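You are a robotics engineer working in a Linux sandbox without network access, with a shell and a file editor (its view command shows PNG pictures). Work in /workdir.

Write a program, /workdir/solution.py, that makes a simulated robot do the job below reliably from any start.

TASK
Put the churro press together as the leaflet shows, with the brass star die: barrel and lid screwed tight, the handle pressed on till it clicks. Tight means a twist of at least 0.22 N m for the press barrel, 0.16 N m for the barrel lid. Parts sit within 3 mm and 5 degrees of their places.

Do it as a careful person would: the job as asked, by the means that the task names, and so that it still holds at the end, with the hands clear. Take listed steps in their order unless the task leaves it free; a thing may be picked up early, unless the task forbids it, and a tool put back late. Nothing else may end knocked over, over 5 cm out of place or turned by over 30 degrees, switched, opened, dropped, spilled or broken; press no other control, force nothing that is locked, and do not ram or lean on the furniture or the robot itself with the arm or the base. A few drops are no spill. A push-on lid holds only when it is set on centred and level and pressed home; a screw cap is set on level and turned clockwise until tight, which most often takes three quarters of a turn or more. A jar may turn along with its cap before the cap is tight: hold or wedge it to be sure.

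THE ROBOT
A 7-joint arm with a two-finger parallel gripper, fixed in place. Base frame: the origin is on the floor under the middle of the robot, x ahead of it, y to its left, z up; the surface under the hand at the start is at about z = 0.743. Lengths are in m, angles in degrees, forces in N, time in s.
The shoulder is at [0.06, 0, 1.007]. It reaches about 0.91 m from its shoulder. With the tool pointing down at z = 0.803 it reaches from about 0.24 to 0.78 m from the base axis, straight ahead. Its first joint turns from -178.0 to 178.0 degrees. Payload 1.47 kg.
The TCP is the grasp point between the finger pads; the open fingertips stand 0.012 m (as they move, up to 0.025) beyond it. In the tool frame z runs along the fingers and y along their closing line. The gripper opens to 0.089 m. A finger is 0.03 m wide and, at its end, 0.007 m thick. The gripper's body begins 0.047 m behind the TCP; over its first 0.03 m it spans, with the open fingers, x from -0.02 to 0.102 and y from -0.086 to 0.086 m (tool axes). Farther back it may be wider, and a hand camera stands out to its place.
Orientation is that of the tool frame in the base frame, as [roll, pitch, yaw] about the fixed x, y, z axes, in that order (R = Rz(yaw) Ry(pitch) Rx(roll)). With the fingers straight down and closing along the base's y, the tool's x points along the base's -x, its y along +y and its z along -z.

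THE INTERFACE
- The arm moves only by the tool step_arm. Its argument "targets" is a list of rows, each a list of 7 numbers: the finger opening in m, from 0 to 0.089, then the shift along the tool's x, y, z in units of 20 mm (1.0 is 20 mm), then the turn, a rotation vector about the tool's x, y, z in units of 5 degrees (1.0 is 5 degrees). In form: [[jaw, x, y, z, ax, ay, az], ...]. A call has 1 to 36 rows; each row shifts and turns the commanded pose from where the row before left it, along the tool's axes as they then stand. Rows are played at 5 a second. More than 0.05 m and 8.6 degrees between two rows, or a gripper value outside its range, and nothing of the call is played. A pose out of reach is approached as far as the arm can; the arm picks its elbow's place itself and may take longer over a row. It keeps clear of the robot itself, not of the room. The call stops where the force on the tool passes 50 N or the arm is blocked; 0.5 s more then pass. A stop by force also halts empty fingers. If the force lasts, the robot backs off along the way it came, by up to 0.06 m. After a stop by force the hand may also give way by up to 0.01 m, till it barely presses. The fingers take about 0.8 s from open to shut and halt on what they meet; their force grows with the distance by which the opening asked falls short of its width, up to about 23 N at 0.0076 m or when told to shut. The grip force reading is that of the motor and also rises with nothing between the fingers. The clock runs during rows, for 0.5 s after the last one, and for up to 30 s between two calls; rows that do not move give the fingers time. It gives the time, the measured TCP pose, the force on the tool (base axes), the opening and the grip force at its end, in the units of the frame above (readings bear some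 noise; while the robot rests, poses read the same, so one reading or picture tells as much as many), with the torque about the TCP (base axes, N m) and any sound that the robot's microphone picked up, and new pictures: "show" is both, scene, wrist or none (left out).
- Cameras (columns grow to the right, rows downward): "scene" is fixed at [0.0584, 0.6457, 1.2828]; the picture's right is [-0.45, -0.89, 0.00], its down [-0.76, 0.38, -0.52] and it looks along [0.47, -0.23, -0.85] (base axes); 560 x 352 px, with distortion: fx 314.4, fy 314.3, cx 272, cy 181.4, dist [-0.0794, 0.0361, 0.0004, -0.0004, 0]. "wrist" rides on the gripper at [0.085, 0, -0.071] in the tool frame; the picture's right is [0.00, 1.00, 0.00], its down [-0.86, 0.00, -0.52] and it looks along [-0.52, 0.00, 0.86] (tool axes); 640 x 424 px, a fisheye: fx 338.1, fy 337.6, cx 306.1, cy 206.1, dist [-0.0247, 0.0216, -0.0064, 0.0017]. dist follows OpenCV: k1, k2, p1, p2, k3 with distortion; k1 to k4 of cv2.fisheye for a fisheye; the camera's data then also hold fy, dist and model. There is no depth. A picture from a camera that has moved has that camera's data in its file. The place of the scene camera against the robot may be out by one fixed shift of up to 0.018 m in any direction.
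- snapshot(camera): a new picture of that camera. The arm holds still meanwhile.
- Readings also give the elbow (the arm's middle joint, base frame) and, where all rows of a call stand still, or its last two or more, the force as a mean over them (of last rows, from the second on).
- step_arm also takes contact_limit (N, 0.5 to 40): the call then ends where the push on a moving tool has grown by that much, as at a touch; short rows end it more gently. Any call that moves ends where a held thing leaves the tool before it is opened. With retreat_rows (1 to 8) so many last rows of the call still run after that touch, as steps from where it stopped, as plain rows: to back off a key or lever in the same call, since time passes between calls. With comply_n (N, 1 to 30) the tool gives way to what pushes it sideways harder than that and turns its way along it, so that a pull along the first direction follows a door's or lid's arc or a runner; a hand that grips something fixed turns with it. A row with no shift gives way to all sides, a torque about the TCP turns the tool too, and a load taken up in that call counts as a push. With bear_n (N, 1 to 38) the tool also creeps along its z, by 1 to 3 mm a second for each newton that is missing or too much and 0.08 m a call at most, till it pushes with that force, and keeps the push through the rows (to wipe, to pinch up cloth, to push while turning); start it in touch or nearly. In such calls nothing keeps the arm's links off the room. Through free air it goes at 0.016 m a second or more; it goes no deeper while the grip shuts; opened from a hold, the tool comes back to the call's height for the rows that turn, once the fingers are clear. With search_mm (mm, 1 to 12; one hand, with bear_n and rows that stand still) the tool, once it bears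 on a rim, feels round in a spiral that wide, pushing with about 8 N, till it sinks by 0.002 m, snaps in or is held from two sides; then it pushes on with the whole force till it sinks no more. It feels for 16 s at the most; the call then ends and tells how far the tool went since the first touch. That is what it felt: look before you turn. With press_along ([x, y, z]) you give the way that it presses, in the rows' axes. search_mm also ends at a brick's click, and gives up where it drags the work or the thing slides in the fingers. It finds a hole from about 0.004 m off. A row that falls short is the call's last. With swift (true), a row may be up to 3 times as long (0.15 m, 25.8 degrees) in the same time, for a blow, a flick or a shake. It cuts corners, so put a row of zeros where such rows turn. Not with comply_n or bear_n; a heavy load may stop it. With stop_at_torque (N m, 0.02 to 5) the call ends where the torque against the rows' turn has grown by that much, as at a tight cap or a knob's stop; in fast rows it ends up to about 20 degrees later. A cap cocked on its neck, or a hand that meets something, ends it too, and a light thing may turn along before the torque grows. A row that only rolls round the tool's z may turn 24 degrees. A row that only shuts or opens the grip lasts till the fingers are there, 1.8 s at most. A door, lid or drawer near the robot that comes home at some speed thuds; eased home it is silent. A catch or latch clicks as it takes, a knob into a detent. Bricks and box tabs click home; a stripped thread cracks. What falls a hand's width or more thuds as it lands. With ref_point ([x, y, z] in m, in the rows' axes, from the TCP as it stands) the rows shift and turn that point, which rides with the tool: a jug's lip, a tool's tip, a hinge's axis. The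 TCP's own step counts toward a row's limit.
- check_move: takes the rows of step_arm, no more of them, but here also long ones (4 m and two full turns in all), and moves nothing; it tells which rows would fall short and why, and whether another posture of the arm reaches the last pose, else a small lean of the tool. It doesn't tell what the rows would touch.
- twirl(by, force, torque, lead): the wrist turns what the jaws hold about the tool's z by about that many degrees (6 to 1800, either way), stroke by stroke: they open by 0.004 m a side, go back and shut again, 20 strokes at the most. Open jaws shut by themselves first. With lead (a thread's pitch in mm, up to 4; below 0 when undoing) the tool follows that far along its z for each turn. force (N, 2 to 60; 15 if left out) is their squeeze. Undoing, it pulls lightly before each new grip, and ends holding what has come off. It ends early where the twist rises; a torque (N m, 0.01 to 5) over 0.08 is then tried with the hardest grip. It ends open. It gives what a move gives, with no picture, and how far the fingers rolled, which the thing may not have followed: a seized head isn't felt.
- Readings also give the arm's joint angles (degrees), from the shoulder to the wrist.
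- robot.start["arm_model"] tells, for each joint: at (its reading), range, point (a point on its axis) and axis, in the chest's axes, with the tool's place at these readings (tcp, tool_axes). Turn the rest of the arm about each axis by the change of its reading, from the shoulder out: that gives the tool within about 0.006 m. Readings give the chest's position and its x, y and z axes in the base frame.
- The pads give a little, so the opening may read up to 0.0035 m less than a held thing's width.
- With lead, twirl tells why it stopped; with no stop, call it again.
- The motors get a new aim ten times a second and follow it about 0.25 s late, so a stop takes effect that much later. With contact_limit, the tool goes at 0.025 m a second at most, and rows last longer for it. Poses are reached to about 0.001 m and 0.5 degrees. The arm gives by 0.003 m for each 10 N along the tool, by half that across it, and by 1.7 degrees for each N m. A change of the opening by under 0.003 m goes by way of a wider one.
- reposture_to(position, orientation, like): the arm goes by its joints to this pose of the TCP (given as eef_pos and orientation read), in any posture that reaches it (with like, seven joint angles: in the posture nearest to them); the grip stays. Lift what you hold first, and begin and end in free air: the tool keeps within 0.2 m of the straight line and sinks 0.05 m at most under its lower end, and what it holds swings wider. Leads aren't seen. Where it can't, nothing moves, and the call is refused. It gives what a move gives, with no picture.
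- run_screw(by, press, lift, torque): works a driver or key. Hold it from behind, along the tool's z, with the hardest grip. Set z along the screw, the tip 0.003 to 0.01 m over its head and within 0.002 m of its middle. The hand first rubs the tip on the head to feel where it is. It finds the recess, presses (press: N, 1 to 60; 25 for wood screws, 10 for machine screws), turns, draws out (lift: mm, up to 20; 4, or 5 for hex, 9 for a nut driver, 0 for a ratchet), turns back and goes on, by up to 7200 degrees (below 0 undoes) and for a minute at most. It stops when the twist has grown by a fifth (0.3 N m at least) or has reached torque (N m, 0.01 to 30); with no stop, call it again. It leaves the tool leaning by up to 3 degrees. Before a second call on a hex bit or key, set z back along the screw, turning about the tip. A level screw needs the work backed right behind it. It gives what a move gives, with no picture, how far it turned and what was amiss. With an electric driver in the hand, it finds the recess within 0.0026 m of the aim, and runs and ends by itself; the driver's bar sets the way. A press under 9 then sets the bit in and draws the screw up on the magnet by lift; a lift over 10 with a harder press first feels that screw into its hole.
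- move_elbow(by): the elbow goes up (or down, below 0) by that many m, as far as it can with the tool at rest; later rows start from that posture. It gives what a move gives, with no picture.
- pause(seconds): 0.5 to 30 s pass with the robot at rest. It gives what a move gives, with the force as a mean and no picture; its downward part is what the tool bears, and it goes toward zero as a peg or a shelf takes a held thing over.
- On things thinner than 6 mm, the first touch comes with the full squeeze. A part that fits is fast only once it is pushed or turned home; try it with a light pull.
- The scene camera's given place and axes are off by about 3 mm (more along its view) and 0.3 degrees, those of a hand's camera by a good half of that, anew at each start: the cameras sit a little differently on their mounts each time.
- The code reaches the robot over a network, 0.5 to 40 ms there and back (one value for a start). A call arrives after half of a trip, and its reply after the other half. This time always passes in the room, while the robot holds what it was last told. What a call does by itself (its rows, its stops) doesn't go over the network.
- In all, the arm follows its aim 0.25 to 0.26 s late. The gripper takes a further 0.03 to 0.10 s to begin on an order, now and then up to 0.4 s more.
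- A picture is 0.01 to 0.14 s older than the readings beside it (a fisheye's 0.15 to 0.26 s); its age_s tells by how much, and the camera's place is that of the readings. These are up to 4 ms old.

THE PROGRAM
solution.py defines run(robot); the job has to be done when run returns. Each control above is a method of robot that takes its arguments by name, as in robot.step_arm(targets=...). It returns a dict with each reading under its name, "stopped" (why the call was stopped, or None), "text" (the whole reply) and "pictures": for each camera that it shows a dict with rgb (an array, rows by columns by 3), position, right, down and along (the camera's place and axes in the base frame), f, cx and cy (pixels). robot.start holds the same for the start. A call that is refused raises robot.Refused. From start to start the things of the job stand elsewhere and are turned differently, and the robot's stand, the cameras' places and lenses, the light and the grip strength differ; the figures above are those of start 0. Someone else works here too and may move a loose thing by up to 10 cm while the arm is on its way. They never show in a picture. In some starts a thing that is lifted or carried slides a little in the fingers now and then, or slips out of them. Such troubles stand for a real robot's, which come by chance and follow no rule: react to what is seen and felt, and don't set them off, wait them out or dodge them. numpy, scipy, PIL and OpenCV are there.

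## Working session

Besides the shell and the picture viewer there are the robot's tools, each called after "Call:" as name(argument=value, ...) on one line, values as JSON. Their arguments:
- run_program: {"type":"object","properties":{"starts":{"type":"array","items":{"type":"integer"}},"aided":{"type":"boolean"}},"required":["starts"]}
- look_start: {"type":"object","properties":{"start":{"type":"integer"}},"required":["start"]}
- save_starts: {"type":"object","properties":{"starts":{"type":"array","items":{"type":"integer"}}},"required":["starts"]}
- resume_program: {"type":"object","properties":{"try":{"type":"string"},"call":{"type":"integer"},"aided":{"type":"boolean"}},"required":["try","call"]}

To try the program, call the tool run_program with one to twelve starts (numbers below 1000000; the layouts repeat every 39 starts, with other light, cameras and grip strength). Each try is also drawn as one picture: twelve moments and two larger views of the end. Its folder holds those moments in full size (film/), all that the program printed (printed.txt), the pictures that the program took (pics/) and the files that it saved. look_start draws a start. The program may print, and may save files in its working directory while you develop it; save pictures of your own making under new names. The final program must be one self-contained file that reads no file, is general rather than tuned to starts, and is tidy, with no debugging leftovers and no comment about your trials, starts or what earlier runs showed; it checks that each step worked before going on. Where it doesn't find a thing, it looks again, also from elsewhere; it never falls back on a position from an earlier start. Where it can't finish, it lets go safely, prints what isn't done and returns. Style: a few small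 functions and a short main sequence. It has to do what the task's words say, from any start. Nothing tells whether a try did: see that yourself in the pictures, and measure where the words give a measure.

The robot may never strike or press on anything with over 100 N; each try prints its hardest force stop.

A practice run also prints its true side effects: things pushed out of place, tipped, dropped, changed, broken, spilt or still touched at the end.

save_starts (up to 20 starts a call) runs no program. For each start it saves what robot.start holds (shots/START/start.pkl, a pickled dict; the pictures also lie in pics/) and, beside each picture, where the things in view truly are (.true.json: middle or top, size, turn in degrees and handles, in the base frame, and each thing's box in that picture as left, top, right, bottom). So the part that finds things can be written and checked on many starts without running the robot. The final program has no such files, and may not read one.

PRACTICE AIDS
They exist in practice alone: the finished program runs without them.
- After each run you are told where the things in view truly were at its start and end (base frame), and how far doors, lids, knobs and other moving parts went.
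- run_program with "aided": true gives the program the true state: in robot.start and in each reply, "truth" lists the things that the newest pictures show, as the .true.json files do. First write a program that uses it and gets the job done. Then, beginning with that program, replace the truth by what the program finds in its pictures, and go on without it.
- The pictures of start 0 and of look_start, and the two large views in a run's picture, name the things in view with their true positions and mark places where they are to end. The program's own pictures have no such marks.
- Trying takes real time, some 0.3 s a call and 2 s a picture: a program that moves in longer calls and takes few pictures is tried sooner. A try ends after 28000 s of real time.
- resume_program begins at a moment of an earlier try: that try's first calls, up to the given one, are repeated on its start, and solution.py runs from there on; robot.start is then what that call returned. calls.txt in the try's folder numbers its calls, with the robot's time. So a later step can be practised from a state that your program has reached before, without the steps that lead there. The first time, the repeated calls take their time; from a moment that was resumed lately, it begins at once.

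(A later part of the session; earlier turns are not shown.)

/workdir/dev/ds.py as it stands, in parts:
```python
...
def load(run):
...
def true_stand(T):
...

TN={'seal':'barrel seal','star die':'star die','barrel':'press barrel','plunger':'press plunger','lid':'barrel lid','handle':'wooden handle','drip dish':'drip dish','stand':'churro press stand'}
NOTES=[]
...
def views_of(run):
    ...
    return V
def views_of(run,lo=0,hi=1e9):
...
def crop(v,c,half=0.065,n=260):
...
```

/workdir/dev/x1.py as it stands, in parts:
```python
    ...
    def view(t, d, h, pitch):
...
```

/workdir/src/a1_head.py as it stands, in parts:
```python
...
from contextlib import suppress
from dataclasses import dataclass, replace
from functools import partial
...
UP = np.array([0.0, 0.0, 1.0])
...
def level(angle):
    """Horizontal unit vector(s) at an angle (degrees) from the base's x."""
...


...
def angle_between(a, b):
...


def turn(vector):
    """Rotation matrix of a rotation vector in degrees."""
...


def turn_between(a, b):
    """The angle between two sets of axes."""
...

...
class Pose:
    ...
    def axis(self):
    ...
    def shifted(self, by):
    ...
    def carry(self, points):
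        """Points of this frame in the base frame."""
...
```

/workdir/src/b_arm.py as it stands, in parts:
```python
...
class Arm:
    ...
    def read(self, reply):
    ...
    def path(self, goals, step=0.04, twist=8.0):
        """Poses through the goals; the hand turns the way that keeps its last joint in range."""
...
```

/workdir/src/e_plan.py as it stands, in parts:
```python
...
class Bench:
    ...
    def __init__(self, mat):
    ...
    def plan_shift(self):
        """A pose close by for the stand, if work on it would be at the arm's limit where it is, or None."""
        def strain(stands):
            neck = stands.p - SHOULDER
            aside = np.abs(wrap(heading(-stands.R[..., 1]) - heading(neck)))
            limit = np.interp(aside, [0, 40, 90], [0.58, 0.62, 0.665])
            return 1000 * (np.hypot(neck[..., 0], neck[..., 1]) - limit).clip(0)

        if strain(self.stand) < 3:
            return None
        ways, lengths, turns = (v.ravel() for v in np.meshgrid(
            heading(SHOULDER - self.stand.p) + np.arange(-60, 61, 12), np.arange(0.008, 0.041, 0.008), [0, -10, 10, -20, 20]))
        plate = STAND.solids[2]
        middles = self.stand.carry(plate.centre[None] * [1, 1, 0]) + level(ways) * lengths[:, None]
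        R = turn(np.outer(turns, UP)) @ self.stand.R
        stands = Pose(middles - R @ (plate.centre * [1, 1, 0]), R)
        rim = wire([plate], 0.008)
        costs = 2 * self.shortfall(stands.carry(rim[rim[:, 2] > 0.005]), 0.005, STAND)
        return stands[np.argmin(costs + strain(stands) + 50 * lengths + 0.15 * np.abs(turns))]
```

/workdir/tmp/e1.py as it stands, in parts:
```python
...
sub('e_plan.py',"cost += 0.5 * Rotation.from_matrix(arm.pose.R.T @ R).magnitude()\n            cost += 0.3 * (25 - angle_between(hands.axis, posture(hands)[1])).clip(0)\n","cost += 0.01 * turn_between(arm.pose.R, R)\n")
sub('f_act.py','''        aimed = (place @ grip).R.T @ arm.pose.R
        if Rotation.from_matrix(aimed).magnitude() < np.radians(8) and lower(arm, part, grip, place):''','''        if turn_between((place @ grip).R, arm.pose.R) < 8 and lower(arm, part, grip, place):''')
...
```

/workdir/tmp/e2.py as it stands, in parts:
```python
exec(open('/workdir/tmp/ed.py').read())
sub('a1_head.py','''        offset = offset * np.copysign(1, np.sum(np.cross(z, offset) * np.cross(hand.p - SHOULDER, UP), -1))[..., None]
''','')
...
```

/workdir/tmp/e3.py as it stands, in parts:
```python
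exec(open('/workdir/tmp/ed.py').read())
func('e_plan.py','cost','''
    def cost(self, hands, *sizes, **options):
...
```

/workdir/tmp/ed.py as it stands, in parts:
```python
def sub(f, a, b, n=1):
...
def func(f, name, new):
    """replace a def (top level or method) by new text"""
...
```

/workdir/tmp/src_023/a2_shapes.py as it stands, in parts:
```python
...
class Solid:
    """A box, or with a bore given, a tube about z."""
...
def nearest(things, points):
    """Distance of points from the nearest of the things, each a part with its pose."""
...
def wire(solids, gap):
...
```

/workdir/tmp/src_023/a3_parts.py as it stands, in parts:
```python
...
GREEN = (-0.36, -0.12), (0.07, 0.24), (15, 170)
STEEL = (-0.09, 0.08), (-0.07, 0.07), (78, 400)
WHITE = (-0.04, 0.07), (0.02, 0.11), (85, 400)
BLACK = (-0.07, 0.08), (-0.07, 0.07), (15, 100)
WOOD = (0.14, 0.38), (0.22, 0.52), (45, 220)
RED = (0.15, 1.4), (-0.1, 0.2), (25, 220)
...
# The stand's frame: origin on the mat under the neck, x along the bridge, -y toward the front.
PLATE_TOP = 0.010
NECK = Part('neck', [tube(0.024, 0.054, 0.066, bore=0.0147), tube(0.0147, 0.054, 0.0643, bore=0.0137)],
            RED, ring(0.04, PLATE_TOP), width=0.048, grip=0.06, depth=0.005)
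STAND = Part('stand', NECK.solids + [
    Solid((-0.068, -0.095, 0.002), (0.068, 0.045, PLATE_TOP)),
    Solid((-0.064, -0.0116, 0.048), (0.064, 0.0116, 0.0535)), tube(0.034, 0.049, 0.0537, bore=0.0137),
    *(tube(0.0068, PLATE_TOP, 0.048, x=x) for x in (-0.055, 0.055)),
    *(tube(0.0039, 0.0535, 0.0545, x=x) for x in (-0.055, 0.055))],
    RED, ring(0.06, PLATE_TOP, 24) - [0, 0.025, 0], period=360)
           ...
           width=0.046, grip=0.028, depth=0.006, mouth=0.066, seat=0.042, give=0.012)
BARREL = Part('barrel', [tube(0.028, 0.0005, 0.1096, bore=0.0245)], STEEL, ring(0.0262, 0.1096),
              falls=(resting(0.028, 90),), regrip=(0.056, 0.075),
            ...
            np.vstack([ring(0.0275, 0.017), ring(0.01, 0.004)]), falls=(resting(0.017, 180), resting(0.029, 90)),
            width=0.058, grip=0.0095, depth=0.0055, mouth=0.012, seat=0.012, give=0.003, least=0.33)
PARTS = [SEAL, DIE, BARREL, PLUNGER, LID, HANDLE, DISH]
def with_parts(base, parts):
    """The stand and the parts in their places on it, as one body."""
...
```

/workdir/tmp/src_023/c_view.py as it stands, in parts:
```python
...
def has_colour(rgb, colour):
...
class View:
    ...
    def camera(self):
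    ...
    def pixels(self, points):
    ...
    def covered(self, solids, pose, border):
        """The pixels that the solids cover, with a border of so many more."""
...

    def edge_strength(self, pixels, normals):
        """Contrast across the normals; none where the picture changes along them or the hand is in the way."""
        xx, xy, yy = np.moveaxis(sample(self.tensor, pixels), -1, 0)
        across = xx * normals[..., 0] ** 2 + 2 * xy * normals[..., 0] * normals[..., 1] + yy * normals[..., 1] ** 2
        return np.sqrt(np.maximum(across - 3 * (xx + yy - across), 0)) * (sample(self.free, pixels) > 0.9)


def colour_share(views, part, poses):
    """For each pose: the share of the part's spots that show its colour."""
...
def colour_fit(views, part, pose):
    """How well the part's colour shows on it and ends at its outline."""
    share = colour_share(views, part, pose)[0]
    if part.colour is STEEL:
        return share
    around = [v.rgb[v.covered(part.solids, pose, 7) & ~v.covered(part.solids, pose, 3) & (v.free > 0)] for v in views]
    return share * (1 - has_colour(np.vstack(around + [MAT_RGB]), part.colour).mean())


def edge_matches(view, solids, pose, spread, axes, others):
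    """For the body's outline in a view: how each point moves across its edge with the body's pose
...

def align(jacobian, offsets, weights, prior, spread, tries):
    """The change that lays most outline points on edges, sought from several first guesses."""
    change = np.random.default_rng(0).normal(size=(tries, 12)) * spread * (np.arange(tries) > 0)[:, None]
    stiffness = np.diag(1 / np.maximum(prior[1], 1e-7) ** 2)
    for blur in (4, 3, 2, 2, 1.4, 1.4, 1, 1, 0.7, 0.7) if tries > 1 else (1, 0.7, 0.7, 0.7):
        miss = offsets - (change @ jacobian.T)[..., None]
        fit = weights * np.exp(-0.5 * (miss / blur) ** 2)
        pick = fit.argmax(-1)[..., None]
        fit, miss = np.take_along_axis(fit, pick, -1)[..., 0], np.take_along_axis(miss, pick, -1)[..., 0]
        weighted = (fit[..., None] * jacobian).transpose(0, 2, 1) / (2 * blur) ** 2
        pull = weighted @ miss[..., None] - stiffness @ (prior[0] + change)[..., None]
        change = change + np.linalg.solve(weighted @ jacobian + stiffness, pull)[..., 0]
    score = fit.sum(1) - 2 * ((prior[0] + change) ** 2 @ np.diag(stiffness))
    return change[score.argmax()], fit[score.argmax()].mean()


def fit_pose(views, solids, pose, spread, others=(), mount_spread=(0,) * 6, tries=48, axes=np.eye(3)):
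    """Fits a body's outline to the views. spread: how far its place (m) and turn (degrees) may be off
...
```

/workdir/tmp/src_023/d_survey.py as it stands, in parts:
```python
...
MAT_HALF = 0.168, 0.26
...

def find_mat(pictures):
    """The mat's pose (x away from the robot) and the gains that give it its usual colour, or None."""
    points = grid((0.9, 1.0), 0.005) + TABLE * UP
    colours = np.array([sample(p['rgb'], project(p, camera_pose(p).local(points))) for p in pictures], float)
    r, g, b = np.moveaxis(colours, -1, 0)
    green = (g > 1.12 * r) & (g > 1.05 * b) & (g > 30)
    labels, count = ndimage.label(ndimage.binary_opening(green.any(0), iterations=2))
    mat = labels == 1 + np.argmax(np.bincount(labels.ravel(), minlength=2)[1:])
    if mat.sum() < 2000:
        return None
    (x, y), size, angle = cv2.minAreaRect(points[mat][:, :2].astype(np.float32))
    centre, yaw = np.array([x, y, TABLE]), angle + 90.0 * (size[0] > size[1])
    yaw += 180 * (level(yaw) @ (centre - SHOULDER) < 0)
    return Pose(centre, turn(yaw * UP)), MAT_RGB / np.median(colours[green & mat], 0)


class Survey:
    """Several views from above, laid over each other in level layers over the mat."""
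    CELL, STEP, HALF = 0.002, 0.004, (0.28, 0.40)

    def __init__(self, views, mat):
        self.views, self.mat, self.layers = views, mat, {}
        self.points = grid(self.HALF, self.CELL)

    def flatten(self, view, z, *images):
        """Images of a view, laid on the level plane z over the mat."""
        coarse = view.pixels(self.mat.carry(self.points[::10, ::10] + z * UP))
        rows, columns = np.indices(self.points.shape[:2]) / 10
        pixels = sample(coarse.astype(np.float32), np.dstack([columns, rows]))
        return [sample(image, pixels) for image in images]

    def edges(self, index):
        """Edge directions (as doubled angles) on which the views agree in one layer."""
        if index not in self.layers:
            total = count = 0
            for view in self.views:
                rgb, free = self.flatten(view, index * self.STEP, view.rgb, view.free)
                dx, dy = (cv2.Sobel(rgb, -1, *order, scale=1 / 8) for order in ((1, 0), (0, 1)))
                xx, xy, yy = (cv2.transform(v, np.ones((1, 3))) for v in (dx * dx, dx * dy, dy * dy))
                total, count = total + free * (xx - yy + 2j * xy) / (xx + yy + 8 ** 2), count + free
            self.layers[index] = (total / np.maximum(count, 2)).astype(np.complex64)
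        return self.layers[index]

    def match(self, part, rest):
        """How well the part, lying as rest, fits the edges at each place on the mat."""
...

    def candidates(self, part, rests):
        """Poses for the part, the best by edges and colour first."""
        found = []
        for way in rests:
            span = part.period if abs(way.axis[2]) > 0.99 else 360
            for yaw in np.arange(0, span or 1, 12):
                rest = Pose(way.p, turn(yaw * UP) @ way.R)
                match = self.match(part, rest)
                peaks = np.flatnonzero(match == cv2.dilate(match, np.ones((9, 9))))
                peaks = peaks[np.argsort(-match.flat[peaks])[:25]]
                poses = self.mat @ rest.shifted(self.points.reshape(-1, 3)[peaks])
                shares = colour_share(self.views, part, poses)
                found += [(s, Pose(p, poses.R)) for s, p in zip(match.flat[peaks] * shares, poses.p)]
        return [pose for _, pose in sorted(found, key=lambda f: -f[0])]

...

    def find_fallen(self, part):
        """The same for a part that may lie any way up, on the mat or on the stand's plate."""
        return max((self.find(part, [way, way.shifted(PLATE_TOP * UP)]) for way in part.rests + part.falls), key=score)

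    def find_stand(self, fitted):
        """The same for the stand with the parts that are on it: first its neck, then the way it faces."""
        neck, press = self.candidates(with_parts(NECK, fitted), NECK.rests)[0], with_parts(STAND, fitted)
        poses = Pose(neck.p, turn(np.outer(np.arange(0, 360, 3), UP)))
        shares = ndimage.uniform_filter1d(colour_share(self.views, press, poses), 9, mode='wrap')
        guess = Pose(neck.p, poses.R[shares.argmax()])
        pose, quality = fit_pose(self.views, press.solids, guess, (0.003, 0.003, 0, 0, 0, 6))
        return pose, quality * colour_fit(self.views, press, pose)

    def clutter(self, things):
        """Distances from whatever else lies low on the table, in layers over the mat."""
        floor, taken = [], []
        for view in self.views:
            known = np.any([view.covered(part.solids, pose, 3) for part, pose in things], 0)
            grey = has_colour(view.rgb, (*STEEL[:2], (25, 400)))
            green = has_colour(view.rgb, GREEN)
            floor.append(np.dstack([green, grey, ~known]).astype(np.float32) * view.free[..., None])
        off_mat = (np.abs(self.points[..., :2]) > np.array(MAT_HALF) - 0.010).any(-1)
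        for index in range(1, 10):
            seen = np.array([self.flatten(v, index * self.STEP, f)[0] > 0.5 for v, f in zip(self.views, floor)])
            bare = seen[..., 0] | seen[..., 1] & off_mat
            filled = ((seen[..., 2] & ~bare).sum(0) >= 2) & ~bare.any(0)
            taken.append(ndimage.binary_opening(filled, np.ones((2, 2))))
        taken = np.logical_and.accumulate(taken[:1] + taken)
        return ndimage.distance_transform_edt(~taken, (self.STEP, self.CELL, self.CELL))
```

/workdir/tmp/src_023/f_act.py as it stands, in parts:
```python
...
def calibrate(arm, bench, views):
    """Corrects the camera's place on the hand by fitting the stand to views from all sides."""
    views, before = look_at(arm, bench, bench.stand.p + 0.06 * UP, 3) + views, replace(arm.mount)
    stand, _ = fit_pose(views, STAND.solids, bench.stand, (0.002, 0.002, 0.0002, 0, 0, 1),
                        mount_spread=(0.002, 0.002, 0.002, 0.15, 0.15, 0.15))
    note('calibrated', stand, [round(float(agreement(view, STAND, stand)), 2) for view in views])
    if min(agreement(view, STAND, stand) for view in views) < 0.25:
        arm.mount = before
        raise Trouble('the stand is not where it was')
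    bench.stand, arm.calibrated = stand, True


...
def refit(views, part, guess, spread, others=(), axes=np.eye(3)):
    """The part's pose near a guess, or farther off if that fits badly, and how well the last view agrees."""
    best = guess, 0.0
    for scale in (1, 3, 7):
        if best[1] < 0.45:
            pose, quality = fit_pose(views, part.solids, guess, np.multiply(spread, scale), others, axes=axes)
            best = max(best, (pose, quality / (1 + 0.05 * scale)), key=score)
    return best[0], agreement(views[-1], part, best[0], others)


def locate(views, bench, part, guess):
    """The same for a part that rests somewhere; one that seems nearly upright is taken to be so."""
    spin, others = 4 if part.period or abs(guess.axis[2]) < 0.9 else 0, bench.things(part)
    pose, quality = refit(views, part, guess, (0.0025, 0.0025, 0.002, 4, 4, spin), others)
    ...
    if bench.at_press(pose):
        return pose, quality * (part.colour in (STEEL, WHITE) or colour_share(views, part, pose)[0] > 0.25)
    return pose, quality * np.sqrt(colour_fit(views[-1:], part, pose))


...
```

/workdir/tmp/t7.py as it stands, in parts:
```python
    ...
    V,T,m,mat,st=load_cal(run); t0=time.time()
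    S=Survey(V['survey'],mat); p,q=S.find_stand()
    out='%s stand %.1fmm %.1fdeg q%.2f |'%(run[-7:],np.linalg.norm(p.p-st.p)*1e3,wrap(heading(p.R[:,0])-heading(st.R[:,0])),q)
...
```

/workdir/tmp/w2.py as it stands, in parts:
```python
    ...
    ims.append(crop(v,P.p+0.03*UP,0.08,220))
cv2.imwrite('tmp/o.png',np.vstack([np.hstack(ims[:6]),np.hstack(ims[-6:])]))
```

```bash
cd /workdir && cat > tmp/e4.py <<'EOF'
exec(open('/workdir/tmp/ed.py').read())
sub('a3_parts.py','''STEEL = (-0.09, 0.08), (-0.07, 0.07), (78, 400)
WHITE = (-0.04, 0.07), (0.02, 0.11), (85, 400)
BLACK = (-0.07, 0.08), (-0.07, 0.07), (15, 100)
WOOD = (0.14, 0.38), (0.22, 0.52), (45, 220)''','''GREY = (-0.10, 0.10), (-0.09, 0.10), (25, 400)
STEEL = *GREY[:2], (78, 400)
BLACK = *GREY[:2], (15, 100)
WHITE = (-0.06, 0.11), (-0.02, 0.14), (85, 400)
WOOD = (0.13, 0.38), (0.22, 0.54), (45, 220)''')
sub('a3_parts.py',"bore=0.0245)], STEEL,","bore=0.0245)], GREY,")
sub('d_survey.py',"grey = has_colour(view.rgb, (*STEEL[:2], (25, 400)))\n            green = has_colour(view.rgb, GREEN)","green, grey = has_colour(view.rgb, GREEN), has_colour(view.rgb, GREY)")
sub('c_view.py',"if part.colour is STEEL:","if part.colour in (GREY, STEEL, WHITE):")
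sub('f_act.py',"part.colour in (STEEL, WHITE) or","part.colour in (GREY, STEEL, WHITE) or")
sub('a3_parts.py',"give=0.003, least=0.33)","give=0.003, least=0.33, wobble=9)")
EOF
python tmp/e4.py; cat > tmp/w4.py <<'EOF'
exec(open('dev/ds.py').read())
import re
rng=np.random.default_rng(int(sys.argv[1])); out=[]
for run in sorted(glob.glob('runs/024_*'))[int(sys.argv[1])::2]:
    calls=[int(l.split()[0]) for l in open(run+'/notes.txt') if re.match(r'\d+ \d+s press ',l)][:26]
    for c in calls[::2]:
        v=views_of(run,c,c)[c]; st=true_stand(v.T)
        fitted=[p for p in PARTS[:6] if TN[p.name] in v.T and np.linalg.norm(np.array(v.T[TN[p.name]]['centre'])-st.p-UP*(p.seat+p.height/2))<0.004]
        P=with_parts(STAND,fitted)
        a,q=refit([v],P,st,(0.001,0.001,0,0,0,1)); g=st.shifted(rng.uniform(0.02,0.08)*level(rng.uniform(0,360)))
        b,r=refit([v],P,g,(0.001,0.001,0,0,0,1))
        out.append((q,colour_share([v],P,a)[0],r,colour_share([v],P,b)[0],np.linalg.norm(b.p-st.p)))
np.save('tmp/w4_%s.npy'%sys.argv[1],out)
EOF
export OMP_NUM_THREADS=1; (python tmp/w4.py 0 & python tmp/w4.py 1; wait); python - <<'EOF'
import numpy as np
np.set_printoptions(precision=2,suppress=True,linewidth=200)
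a=np.vstack([np.load('/workdir/tmp/w4_%d.npy'%i) for i in (0,1)]); print(len(a))
print('true q',np.percentile(a[:,0],[0,2,10,50]),'share',np.percentile(a[:,1],[0,2,10,50]))
b=a[a[:,4]>0.004]; print(len(b),'false q',np.percentile(b[:,2],[50,90,98,100]),'share',np.percentile(b[:,3],[10,50,90,100]))
print(b[np.argsort(-b[:,2])[:10],2:])
EOF
```

```text
129
true q [0.3  0.32 0.37 0.45] share [0.5  0.51 0.62 0.75]
127 false q [0.1  0.16 0.21 0.26] share [0.21 0.42 0.68 1.  ]
[[0.26 0.79 0.01]
 [0.23 0.67 0.01]
 [0.21 0.38 0.03]
 [0.21 0.83 0.02]
 [0.19 0.55 0.02]
 [0.18 0.17 0.06]
 [0.17 0.52 0.06]
 [0.17 0.58 0.04]
 [0.17 0.54 0.04]
 [0.17 0.33 0.05]]
```

```bash
cd /workdir && cat > tmp/e5.py <<'EOF'
exec(open('/workdir/tmp/ed.py').read())
# ---- views
sub('c_view.py','''def align(jacobian''','''def edge_fits(views, part, pose, others=()):
    """For each point of the part's outline in the views: how well it lies on an edge."""
    found = [edge_matches(view, part.solids, pose, np.zeros(12), np.eye(3), others) for view in views]
    _, offsets, weights = (np.vstack(v) for v in zip(*found))
    return (weights * np.exp(-0.5 * (offsets / 0.7) ** 2)).max(1)


def agreement(views, part, pose, others=()):
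    """The share of the part's outline that lies on edges."""
    fits = edge_fits(views, part, pose, others)
    return fits.mean() if len(fits) >= 12 else 0.0


def align(jacobian''')
sub('c_view.py','''    def edge_strength(self''','''    def without(self, part, pose):
        """The same view with a part blanked out."""
        view = copy(self)
        view.free = self.free * ~self.covered(part.solids, pose, 3)
        return view

    def edge_strength(self''')
sub('a1_head.py','from dataclasses','from copy import copy\nfrom dataclasses')
func('f_act.py','agreement','')
sub('f_act.py','agreement(view, STAND, stand)','agreement([view], STAND, stand)',2)
sub('f_act.py','agreement(views[-1], part','agreement(views[-1:], part')
# ---- survey
sub('d_survey.py','''    """Several views from above, laid over each other in level layers over the mat."""''','''    """Several views from above, laid over each other in level layers over the mat.
    Given the views of an earlier time, it heeds only what has changed since."""''')
sub('d_survey.py','''    def __init__(self, views, mat):
        self.views, self.mat, self.layers = views, mat, {}
''','''    def __init__(self, views, mat, earlier=()):
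        self.views, self.mat, self.layers = views, mat, {}
        self.earlier = Survey(earlier, mat) if earlier else None
''')
sub('d_survey.py','''            self.layers[index] = (total / np.maximum(count, 2)).astype(np.complex64)
''','''            known = self.earlier.edges(index) if self.earlier else 0
            self.layers[index] = (total / np.maximum(count, 2) - known).astype(np.complex64)
''')
func('d_survey.py','candidates','''
    def candidates(self, part, ways):
        """Poses for the part, the best by edges and colour first."""
        found = []
        for way in ways:
            span = part.period if abs(way.axis[2]) > 0.99 else 360
            for yaw in np.arange(0, span or 1, 12):
                rest = Pose(way.p, turn(yaw * UP) @ way.R)
                match = self.match(part, rest)
                peaks = np.flatnonzero(match == cv2.dilate(match, np.ones((9, 9))))
                peaks = peaks[np.argsort(-match.flat[peaks])[:25]]
                poses = self.mat @ rest.shifted(self.points.reshape(-1, 3)[peaks])
                shares = colour_share(self.views, part, poses) + bool(self.earlier)
                found += [(Pose(p, poses.R), s) for p, s in zip(poses.p, match.flat[peaks] * shares)]
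        return [pose for pose, _ in sorted(found, key=score, reverse=True)]

    def refine(self, part, guess, others):
        """The part's pose near a guess and how well it fits; not at all if it would lie within another thing."""
        spin = 5 if part.period or abs(guess.axis[2]) < 0.9 else 0
        pose, quality = fit_pose(self.views, part.solids, guess, (0.002, 0.002, 0.0015, 5, 5, spin), tries=24)
        colour = colour_fit(self.views, part, pose)
        if self.earlier:
            quality, colour = quality - agreement(self.earlier.views, part, pose), (1 + colour) / 2
        return pose, quality * colour * (np.mean(nearest(others, pose.carry(wire(part.solids, 0.01))) < -0.001) < 0.1)
''')
func('d_survey.py','find','''
    def find(self, part, ways, others=()):
        """The part's likeliest pose, if it lies in one of these ways, and how well it fits."""
        tried, best = [], (None, 0.0)
        for guess in self.candidates(part, ways)[:30]:
            if len(tried) < 5 and best[1] < 0.45 and all(np.linalg.norm(guess.p - p) > 0.008 for p in tried):
                tried.append(guess.p)
                best = max(best, self.refine(part, guess, others), key=score)
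        return best
''')
func('d_survey.py','find_fallen','''
    def find_fallen(self, part, others):
        """The same for a part that may lie any way up, on the mat or on the stand's plate."""
        return max((self.find(part, [way, way.shifted(PLATE_TOP * UP)], others) for way in part.rests + part.falls),
                   key=score)
''')
func('d_survey.py','find_stand','''
    def find_stand(self, fitted):
        """The same for the stand with the parts that are on it: first its red plate, then the way it faces."""
        red, green = (sum(self.flatten(view, PLATE_TOP, has_colour(view.rgb, colour) * view.free)[0]
                          for view in self.views) for colour in (RED, GREEN))
        plate = largest_patch((red > 1.5) & (green < 0.5) & ~self.off_mat(0.04))
        if plate.sum() < 1000:
            return None, 0.0
        (x, y), _, angle = cv2.minAreaRect(self.points[plate][:, :2].astype(np.float32))
        press, found = with_parts(STAND, fitted), []
        for yaw in angle + np.arange(0, 360, 90):
            guess = self.mat @ Pose(np.array([x, y, 0]), turn(yaw * UP)) @ Pose(-PLATE.centre * [1, 1, 0], np.eye(3))
            found.append(fit_pose(self.views, press.solids, guess, (0.004, 0.004, 0, 0, 0, 4)))
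        return max(found, key=score)
''')
sub('d_survey.py','''    def flatten(self''','''    def off_mat(self, by):
        return (np.abs(self.points[..., :2]) > np.add(MAT_HALF, by)).any(-1)

    def flatten(self''')
sub('d_survey.py',"        off_mat = (np.abs(self.points[..., :2]) > np.array(MAT_HALF) - 0.010).any(-1)\n","")
sub('d_survey.py',"seen[..., 1] & off_mat","seen[..., 1] & self.off_mat(-0.01)")
sub('d_survey.py','''    labels, count = ndimage.label(ndimage.binary_opening(green.any(0), iterations=2))
    mat = labels == 1 + np.argmax(np.bincount(labels.ravel(), minlength=2)[1:])
''','''    mat = largest_patch(green.any(0))
''')
sub('d_survey.py','''def find_mat(''','''def largest_patch(mask):
    labels, _ = ndimage.label(ndimage.binary_opening(mask, iterations=2))
    return labels == 1 + np.argmax(np.bincount(labels.ravel(), minlength=2)[1:])


def find_mat(''')
sub('a3_parts.py','''PLATE_TOP = 0.010
''','''PLATE_TOP = 0.010
PLATE = Solid((-0.068, -0.095, 0.002), (0.068, 0.045, PLATE_TOP))
''')
sub('a3_parts.py','''    Solid((-0.068, -0.095, 0.002), (0.068, 0.045, PLATE_TOP)),
    Solid((-0.064''','''    PLATE, Solid((-0.064''')
sub('e_plan.py',"        plate = STAND.solids[2]\n","")
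sub('e_plan.py',"plate.centre","PLATE.centre",2)
sub('e_plan.py',"wire([plate]","wire([PLATE]")
EOF
python tmp/e5.py; cat > tmp/w5.py <<'EOF'
exec(open('dev/ds.py').read())
import re,time
for run in sorted(glob.glob('runs/02[0-4]_*'))[int(sys.argv[1])::2]:
    calls=[int(l.split()[0]) for l in open(run+'/notes.txt') if re.match(r'\d+ \d+s stand ',l)]
    calls=sorted(set(calls[:1]+calls[1::4][:4]+calls[-1:])); s=os.path.basename(run)
    for c in calls:
        sv=list(views_of(run,c-13,c).values())
        T=sv[-1].T; st=true_stand(T)
        fitted=[p for p in PARTS if TN[p.name] in T and np.linalg.norm(np.array(T[TN[p.name]]['centre'])-st.p-UP*(p.seat+p.height/2))<0.004]
        S=Survey(sv,find_mat([v.picture for v in sv])[0]); t=time.time(); pose,q=S.find_stand(fitted)
        s+=' | %d n%d q%.2f '%(c,len(fitted),q)+('e%.1f y%.1f'%(np.linalg.norm(pose.p-st.p)*1e3,turn_between(pose.R,st.R)) if pose else 'NONE')
    print(s,'%.1fs'%(time.time()-t),flush=True)
EOF
export OMP_NUM_THREADS=1; (python tmp/w5.py 0 & python tmp/w5.py 1; wait)
```

```text
020_start13 | 16 n0 q0.48 e2.7 y0.2 3.7s
020_start6 | 16 n0 q0.53 e2.1 y0.1 | 273 n1 q0.51 e0.4 y0.1 | 735 n6 q0.49 e0.7 y0.2 14.8s
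020_start75 | 16 n0 q0.48 e2.2 y0.3 | 64 n0 q0.52 e0.4 y0.5 | 790 n6 q0.47 e0.3 y0.1 14.4s
020_start0 | 16 n0 q0.45 e2.7 y0.4 | 48 n0 q0.52 e3.1 y0.3 | 691 n6 q0.44 e0.5 y0.7 | 755 n6 q0.47 e0.6 y0.7 | 819 n6 q0.44 e0.4 y0.8 | 851 n6 q0.44 e0.5 y0.6 13.5s
020_start42 | 16 n0 q0.46 e2.9 y0.2 | 232 n2 q0.48 e0.6 y0.1 | 726 n6 q0.48 e0.7 y0.1 13.4s
020_start73 | 16 n0 q0.48 e3.3 y0.3 | 187 n1 q0.50 e0.4 y0.4 | 251 n1 q0.48 e0.3 y0.4 | 315 n1 q0.49 e0.3 y0.3 | 379 n1 q0.49 e0.3 y0.3 | 411 n1 q0.46 e0.4 y0.5 4.1sTraceback (most recent call last):
  File "/workdir/tmp/w5.py", line 4, in <module>
    calls=[int(l.split()[0]) for l in open(run+'/notes.txt') if re.match(r'\d+ \d+s stand ',l)]
                                      ~~~~^^^^^^^^^^^^^^^^^^
FileNotFoundError: [Errno 2] No such file or directory: 'runs/022_start30/notes.txt'
Traceback (most recent call last):
  File "/workdir/tmp/w5.py", line 4, in <module>
    calls=[int(l.split()[0]) for l in open(run+'/notes.txt') if re.match(r'\d+ \d+s stand ',l)]
                                      ~~~~^^^^^^^^^^^^^^^^^^
FileNotFoundError: [Errno 2] No such file or directory: 'runs/021_start75/notes.txt'
```

```bash
cd /workdir && cat > tmp/e6.py <<'EOF'
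exec(open('/workdir/tmp/ed.py').read())
func('d_survey.py','find_stand','''
    def find_stand(self):
        """The same for the stand: first its red plate, then the way it faces."""
        red, green = (sum(self.flatten(view, PLATE_TOP, has_colour(view.rgb, colour) * view.free)[0]
                          for view in self.views) for colour in (RED, GREEN))
        plate = largest_patch((red > 1.5) & (green < 0.5) & ~self.off_mat(0.04))
        if plate.sum() < 1000:
            return None, 0.0
        (x, y), _, angle = cv2.minAreaRect(self.points[plate][:, :2].astype(np.float32))
        guesses = [self.mat @ Pose([x, y, 0] - R @ PLATE.centre * [1, 1, 0], R)
                   for R in turn(np.outer(angle + np.arange(0, 360, 90), UP))]
        return max((fit_pose(self.views, STAND.solids, guess, (0.004, 0.004, 0, 0, 0, 4)) for guess in guesses),
                   key=score)
''')
sub('/workdir/tmp/w5.py',"find_stand(fitted)","find_stand()")
sub('/workdir/tmp/w5.py',"runs/02[0-4]_*","runs/02[034]_*")
EOF
python tmp/e6.py;export OMP_NUM_THREADS=1; (python tmp/w5.py 0 & python tmp/w5.py 1; wait)
```

```text
020_start13 | 16 n0 q0.48 e2.7 y0.2 3.9s
020_start6 | 16 n0 q0.53 e2.1 y0.1 | 273 n1 q0.50 e0.4 y0.1 | 735 n6 q0.28 e0.7 y0.2 3.8s
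020_start0 | 16 n0 q0.45 e2.7 y0.4 | 48 n0 q0.52 e3.1 y0.3 | 691 n6 q0.31 e0.7 y0.6 | 755 n6 q0.33 e0.7 y0.7 | 819 n6 q0.30 e0.4 y0.7 | 851 n6 q0.31 e0.5 y0.6 3.7s
020_start75 | 16 n0 q0.48 e2.2 y0.3 | 64 n0 q0.52 e0.4 y0.5 | 790 n6 q0.26 e0.4 y0.0 4.0s
020_start42 | 16 n0 q0.46 e2.9 y0.2 | 232 n2 q0.38 e0.4 y0.2 | 726 n6 q0.28 e0.8 y0.1 4.4s
023_start13 | 16 n0 q0.48 e2.8 y0.3 | 87 n0 q0.51 e0.7 y0.4 | 429 n2 q0.40 e0.3 y0.3 | 582 n2 q0.43 e0.2 y0.3 | 736 n2 q0.41 e0.3 y0.2 | 1195 n2 q0.43 e0.4 y0.4 4.2s
020_start73 | 16 n0 q0.48 e3.3 y0.3 | 187 n1 q0.51 e0.5 y0.4 | 251 n1 q0.49 e0.4 y0.4 | 315 n1 q0.50 e0.4 y0.3 | 379 n1 q0.50 e0.4 y0.4 | 411 n1 q0.47 e0.4 y0.5 3.8s
023_start4 | 16 n0 q0.49 e2.0 y0.3 | 153 n0 q0.51 e0.2 y0.3 | 831 n6 q0.28 e0.6 y0.2 | 908 n6 q0.28 e0.7 y0.4 | 1026 n6 q0.29 e0.5 y0.2 | 1448 n6 q0.30 e0.6 y0.3 4.5s
023_start108 | 16 n0 q0.46 e1.2 y0.2 | 88 n0 q0.52 e0.5 y0.2 | 318 n1 q0.55 e0.5 y0.1 | 963 n6 q0.30 e0.0 y0.1 | 1075 n6 q0.30 e0.2 y0.1 | 1492 n6 q0.31 e0.3 y0.0 4.3s
023_start69 | 17 n0 q0.51 e1.8 y0.2 | 93 n0 q0.56 e0.4 y0.1 | 807 n7 q0.31 e0.6 y0.2 3.5s
023_start30 | 16 n0 q0.51 e4.3 y0.0 | 148 n0 q0.52 e0.4 y0.0 | 407 n2 q0.40 e0.3 y0.0 3.7s
024_start10 | 16 n0 q0.53 e1.0 y0.5 | 638 n6 q0.36 e0.1 y0.1 3.9s
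023_start43 | 16 n0 q0.52 e3.7 y0.5 | 93 n0 q0.51 e0.1 y0.4 | 215 n0 q0.53 e0.2 y0.3 3.9s
024_start12 | 16 n0 q0.51 e1.2 y0.4 | 50 n0 q0.53 e1.9 y0.5 | 672 n4 q0.32 e0.7 y0.4 | 1088 n6 q0.33 e0.6 y0.5 3.9s
024_start15 | 16 n0 q0.50 e1.0 y0.2 4.3s
024_start2 | 18 n0 q0.48 e1.5 y0.1 | 161 n0 q0.55 e0.2 y0.2 3.8s
024_start7 | 16 n0 q0.47 e1.8 y0.7 4.6s
024_start1 | 16 n0 q0.46 e2.9 y0.3 | 595 n7 q0.29 e0.6 y0.1 | 671 n7 q0.31 e0.7 y0.1 | 747 n7 q0.30 e0.6 y0.1 | 811 n7 q0.32 e0.6 y0.1 | 1059 n7 q0.30 e0.4 y0.0 3.9s
024_start9 | 16 n0 q0.44 e2.1 y0.3 4.1s
024_start11 | 16 n0 q0.39 e0.8 y0.2 | 144 n1 q0.58 e0.3 y0.2 | 582 n3 q0.32 e0.7 y0.4 | 646 n3 q0.40 e0.6 y0.4 | 1031 n7 q0.34 e0.5 y0.5 4.3s
024_start14 | 16 n0 q0.48 e3.2 y0.5 | 49 n0 q0.52 e3.5 y0.5 4.0s
024_start16 | 16 n0 q0.46 e2.7 y0.0 3.8s
024_start5 | 16 n0 q0.48 e3.1 y0.1 | 586 n6 q0.31 e0.6 y0.3 4.3s
024_start8 | 16 n0 q0.49 e2.0 y0.2 3.7s
```

```bash
cd /workdir && cat > tmp/w6.py <<'EOF'
exec(open('dev/ds.py').read())
import re,time
jobs=[]
for run in sorted(glob.glob('runs/02[034]_*')):
    calls=[int(l.split()[0]) for l in open(run+'/notes.txt') if re.match(r'\d+ \d+s stand ',l)]
    L=pickle.load(open(run+'/log.pkl','rb')); T={}; seen=set(); T0=None
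    for l in L:
        T=dict(T,**{t['name']:t for t in l['truth'] or []})
        if l['call'] in calls:
            T0=T0 or T
            for p in PARTS:
                t=T.get(TN[p.name]); t0=T0.get(TN[p.name])
                if t and t0 and t['tilt']>40 and abs(t['tilt']-t0['tilt'])>10:
                    k=(p.name,round(t['tilt']/20),tuple(np.round(t['centre'],2)))
                    if k not in seen: seen.add(k); jobs.append((run,calls[0],l['call'],p.name,t['tilt'],t['centre']))
pickle.dump(jobs,open('tmp/fallen.pkl','wb'))
for j in jobs: print(j)
EOF
python tmp/w6.py; cat > tmp/w7.py <<'EOF'
exec(open('dev/ds.py').read())
import time
for run,c0,c,name,tilt,centre in pickle.load(open('tmp/fallen.pkl','rb'))[int(sys.argv[1])::2]:
    p=[x for x in PARTS if x.name==name][0]
    sv=list(views_of(run,c-13,c).values()); old=list(views_of(run,0,c0).values())[-5:]
    for v in old: v.mount=sv[0].mount
    mat=find_mat([v.picture for v in sv])[0]; S0=Survey(old,mat); p0,q0=S0.find(p,p.rests)
    S=Survey(sv,mat,[v.without(p,p0) for v in old]); st=S.find_stand()[0]; t=time.time(); s=''
    for w in p.rests+p.falls:
        pose,q=S.find(p,[w,w.shifted(0.01*UP)],[(STAND,st)])
        s+=' | w%d q%.2f'%(angle_between(w.axis,UP),q)+(' e%.0f t%.0f'%(np.linalg.norm(pose.p+pose.axis*p.height/2-centre)*1e3,angle_between(pose.axis,UP)) if pose else '')
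    print(os.path.basename(run),c,name,tilt,s,'%.0fs'%(time.time()-t),flush=True)
EOF
export OMP_NUM_THREADS=1; (python tmp/w7.py 0 & python tmp/w7.py 1; wait)
```

```text
('runs/020_start73', 16, 187, 'star die', 180, [0.374, 0.367, 0.759])
('runs/023_start108', 16, 88, 'drip dish', 90, [0.538, 0.009, 0.772])
('runs/023_start108', 16, 185, 'handle', 90, [0.418, 0.166, 0.791])
('runs/023_start108', 16, 816, 'handle', 90, [0.423, 0.227, 0.791])
('runs/023_start13', 16, 87, 'barrel', 90, [0.289, 0.424, 0.771])
('runs/023_start13', 16, 145, 'plunger', 99, [0.473, 0.407, 0.758])
('runs/023_start30', 16, 244, 'plunger', 98, [0.5, 0.045, 0.759])
('runs/023_start4', 16, 304, 'drip dish', 90, [0.563, 0.361, 0.772])
('runs/023_start4', 16, 540, 'drip dish', 90, [0.572, 0.364, 0.772])
('runs/023_start43', 16, 93, 'handle', 90, [0.289, 0.603, 0.791])
('runs/023_start43', 16, 150, 'lid', 90, [0.362, 0.62, 0.772])
('runs/023_start43', 16, 215, 'lid', 180, [0.366, 0.612, 0.754])
('runs/024_start11', 16, 144, 'star die', 180, [0.517, 0.214, 0.759])
('runs/024_start11', 16, 206, 'star die', 66, [0.566, 0.183, 0.76])
('runs/024_start12', 16, 463, 'plunger', 104, [0.316, 0.442, 0.763])
020_start73 187 star die 180  | w0 q0.13 e6 t1 | w66 q0.00 | w180 q0.32 e1 t179 4s
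023_start108 88 drip dish 90  | w0 q0.07 e20 t2 | w180 q0.08 e21 t177 | w89 q0.35 e1 t90 6s
023_start108 185 handle 90  | w0 q0.10 e159 t12 | w180 q0.11 e153 t168 | w89 q0.10 e160 t77 | w89 q0.32 e1 t90 10s
023_start108 816 handle 90  | w0 q0.10 e204 t10 | w180 q0.10 e204 t169 | w89 q0.10 e216 t77 | w89 q0.31 e1 t90 9s
023_start13 145 plunger 99  | w0 q0.14 e79 t2 | w99 q0.46 e4 t99 4s
023_start13 87 barrel 90  | w0 q0.09 e36 t3 | w89 q0.41 e1 t90 5s
023_start30 244 plunger 98  | w0 q0.10 e70 t4 | w99 q0.44 e3 t101 4s
023_start4 304 drip dish 90  | w0 q0.08 e13 t5 | w180 q0.08 e14 t176 | w89 q0.28 e1 t89 7s
023_start4 540 drip dish 90  | w0 q0.03 e571 t4 | w180 q0.04 e357 t176 | w89 q0.17 e487 t82 5s
023_start43 93 handle 90  | w0 q0.06 e55 t2 | w180 q0.05 e43 t176 | w89 q0.07 e54 t90 | w89 q0.32 e3 t90 8s
023_start43 150 lid 90  | w0 q0.18 e9 t5 | w180 q0.11 e8 t176 | w89 q0.39 e1 t91 6s
023_start43 215 lid 180  | w0 q0.46 e4 t6 | w180 q0.46 e7 t178 | w89 q0.13 e26 t90 4s
024_start11 144 star die 180  | w0 q0.15 e2 t1 | w66 q0.22 e5 t58 | w180 q0.46 e1 t178 3s
024_start11 206 star die 66  | w0 q0.23 e9 t1 | w66 q0.52 e0 t69 | w180 q0.26 e10 t174 3s
024_start12 463 plunger 104  | w0 q0.10 e242 t5 | w99 q0.40 e4 t106 3s
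```

```bash
cd /workdir && cat > tmp/w8.py <<'EOF'
exec(open('dev/ds.py').read())
ims=[]
def near(run,lo,hi,name,n,half=0.06,maxd=0.26):
    out=[]
    for c,v in views_of(run,lo,hi).items():
        t=v.T[name]; d=np.linalg.norm(v.camera.p-t['centre']); u=v.pixels(np.array([t['centre']]))[0]
        if d<maxd and 30<u[0]<610 and 30<u[1]<380 and len(out)<n:
            im=crop(v,t['centre'],half,220); cv2.putText(im,'%d t%d'%(c,t['tilt']),(3,14),0,.45,(0,255,255)); out.append(im)
    return out+[np.zeros((220,220,3),np.uint8)]*(n-len(out))
rows=[near('023_start108',816,960,'wooden handle',6),near('024_start8',470,520,'wooden handle',3)+near('023_start43',215,330,'barrel lid',3,.045),near('023_start4',525,620,'drip dish',6,.06,.6),near('023_start13',300,420,'press barrel',6,.07)]
cv2.imwrite('tmp/o.png',np.vstack([np.hstack(r) for r in rows]))
EOF
python tmp/w8.py
```

```text
(no output)
```

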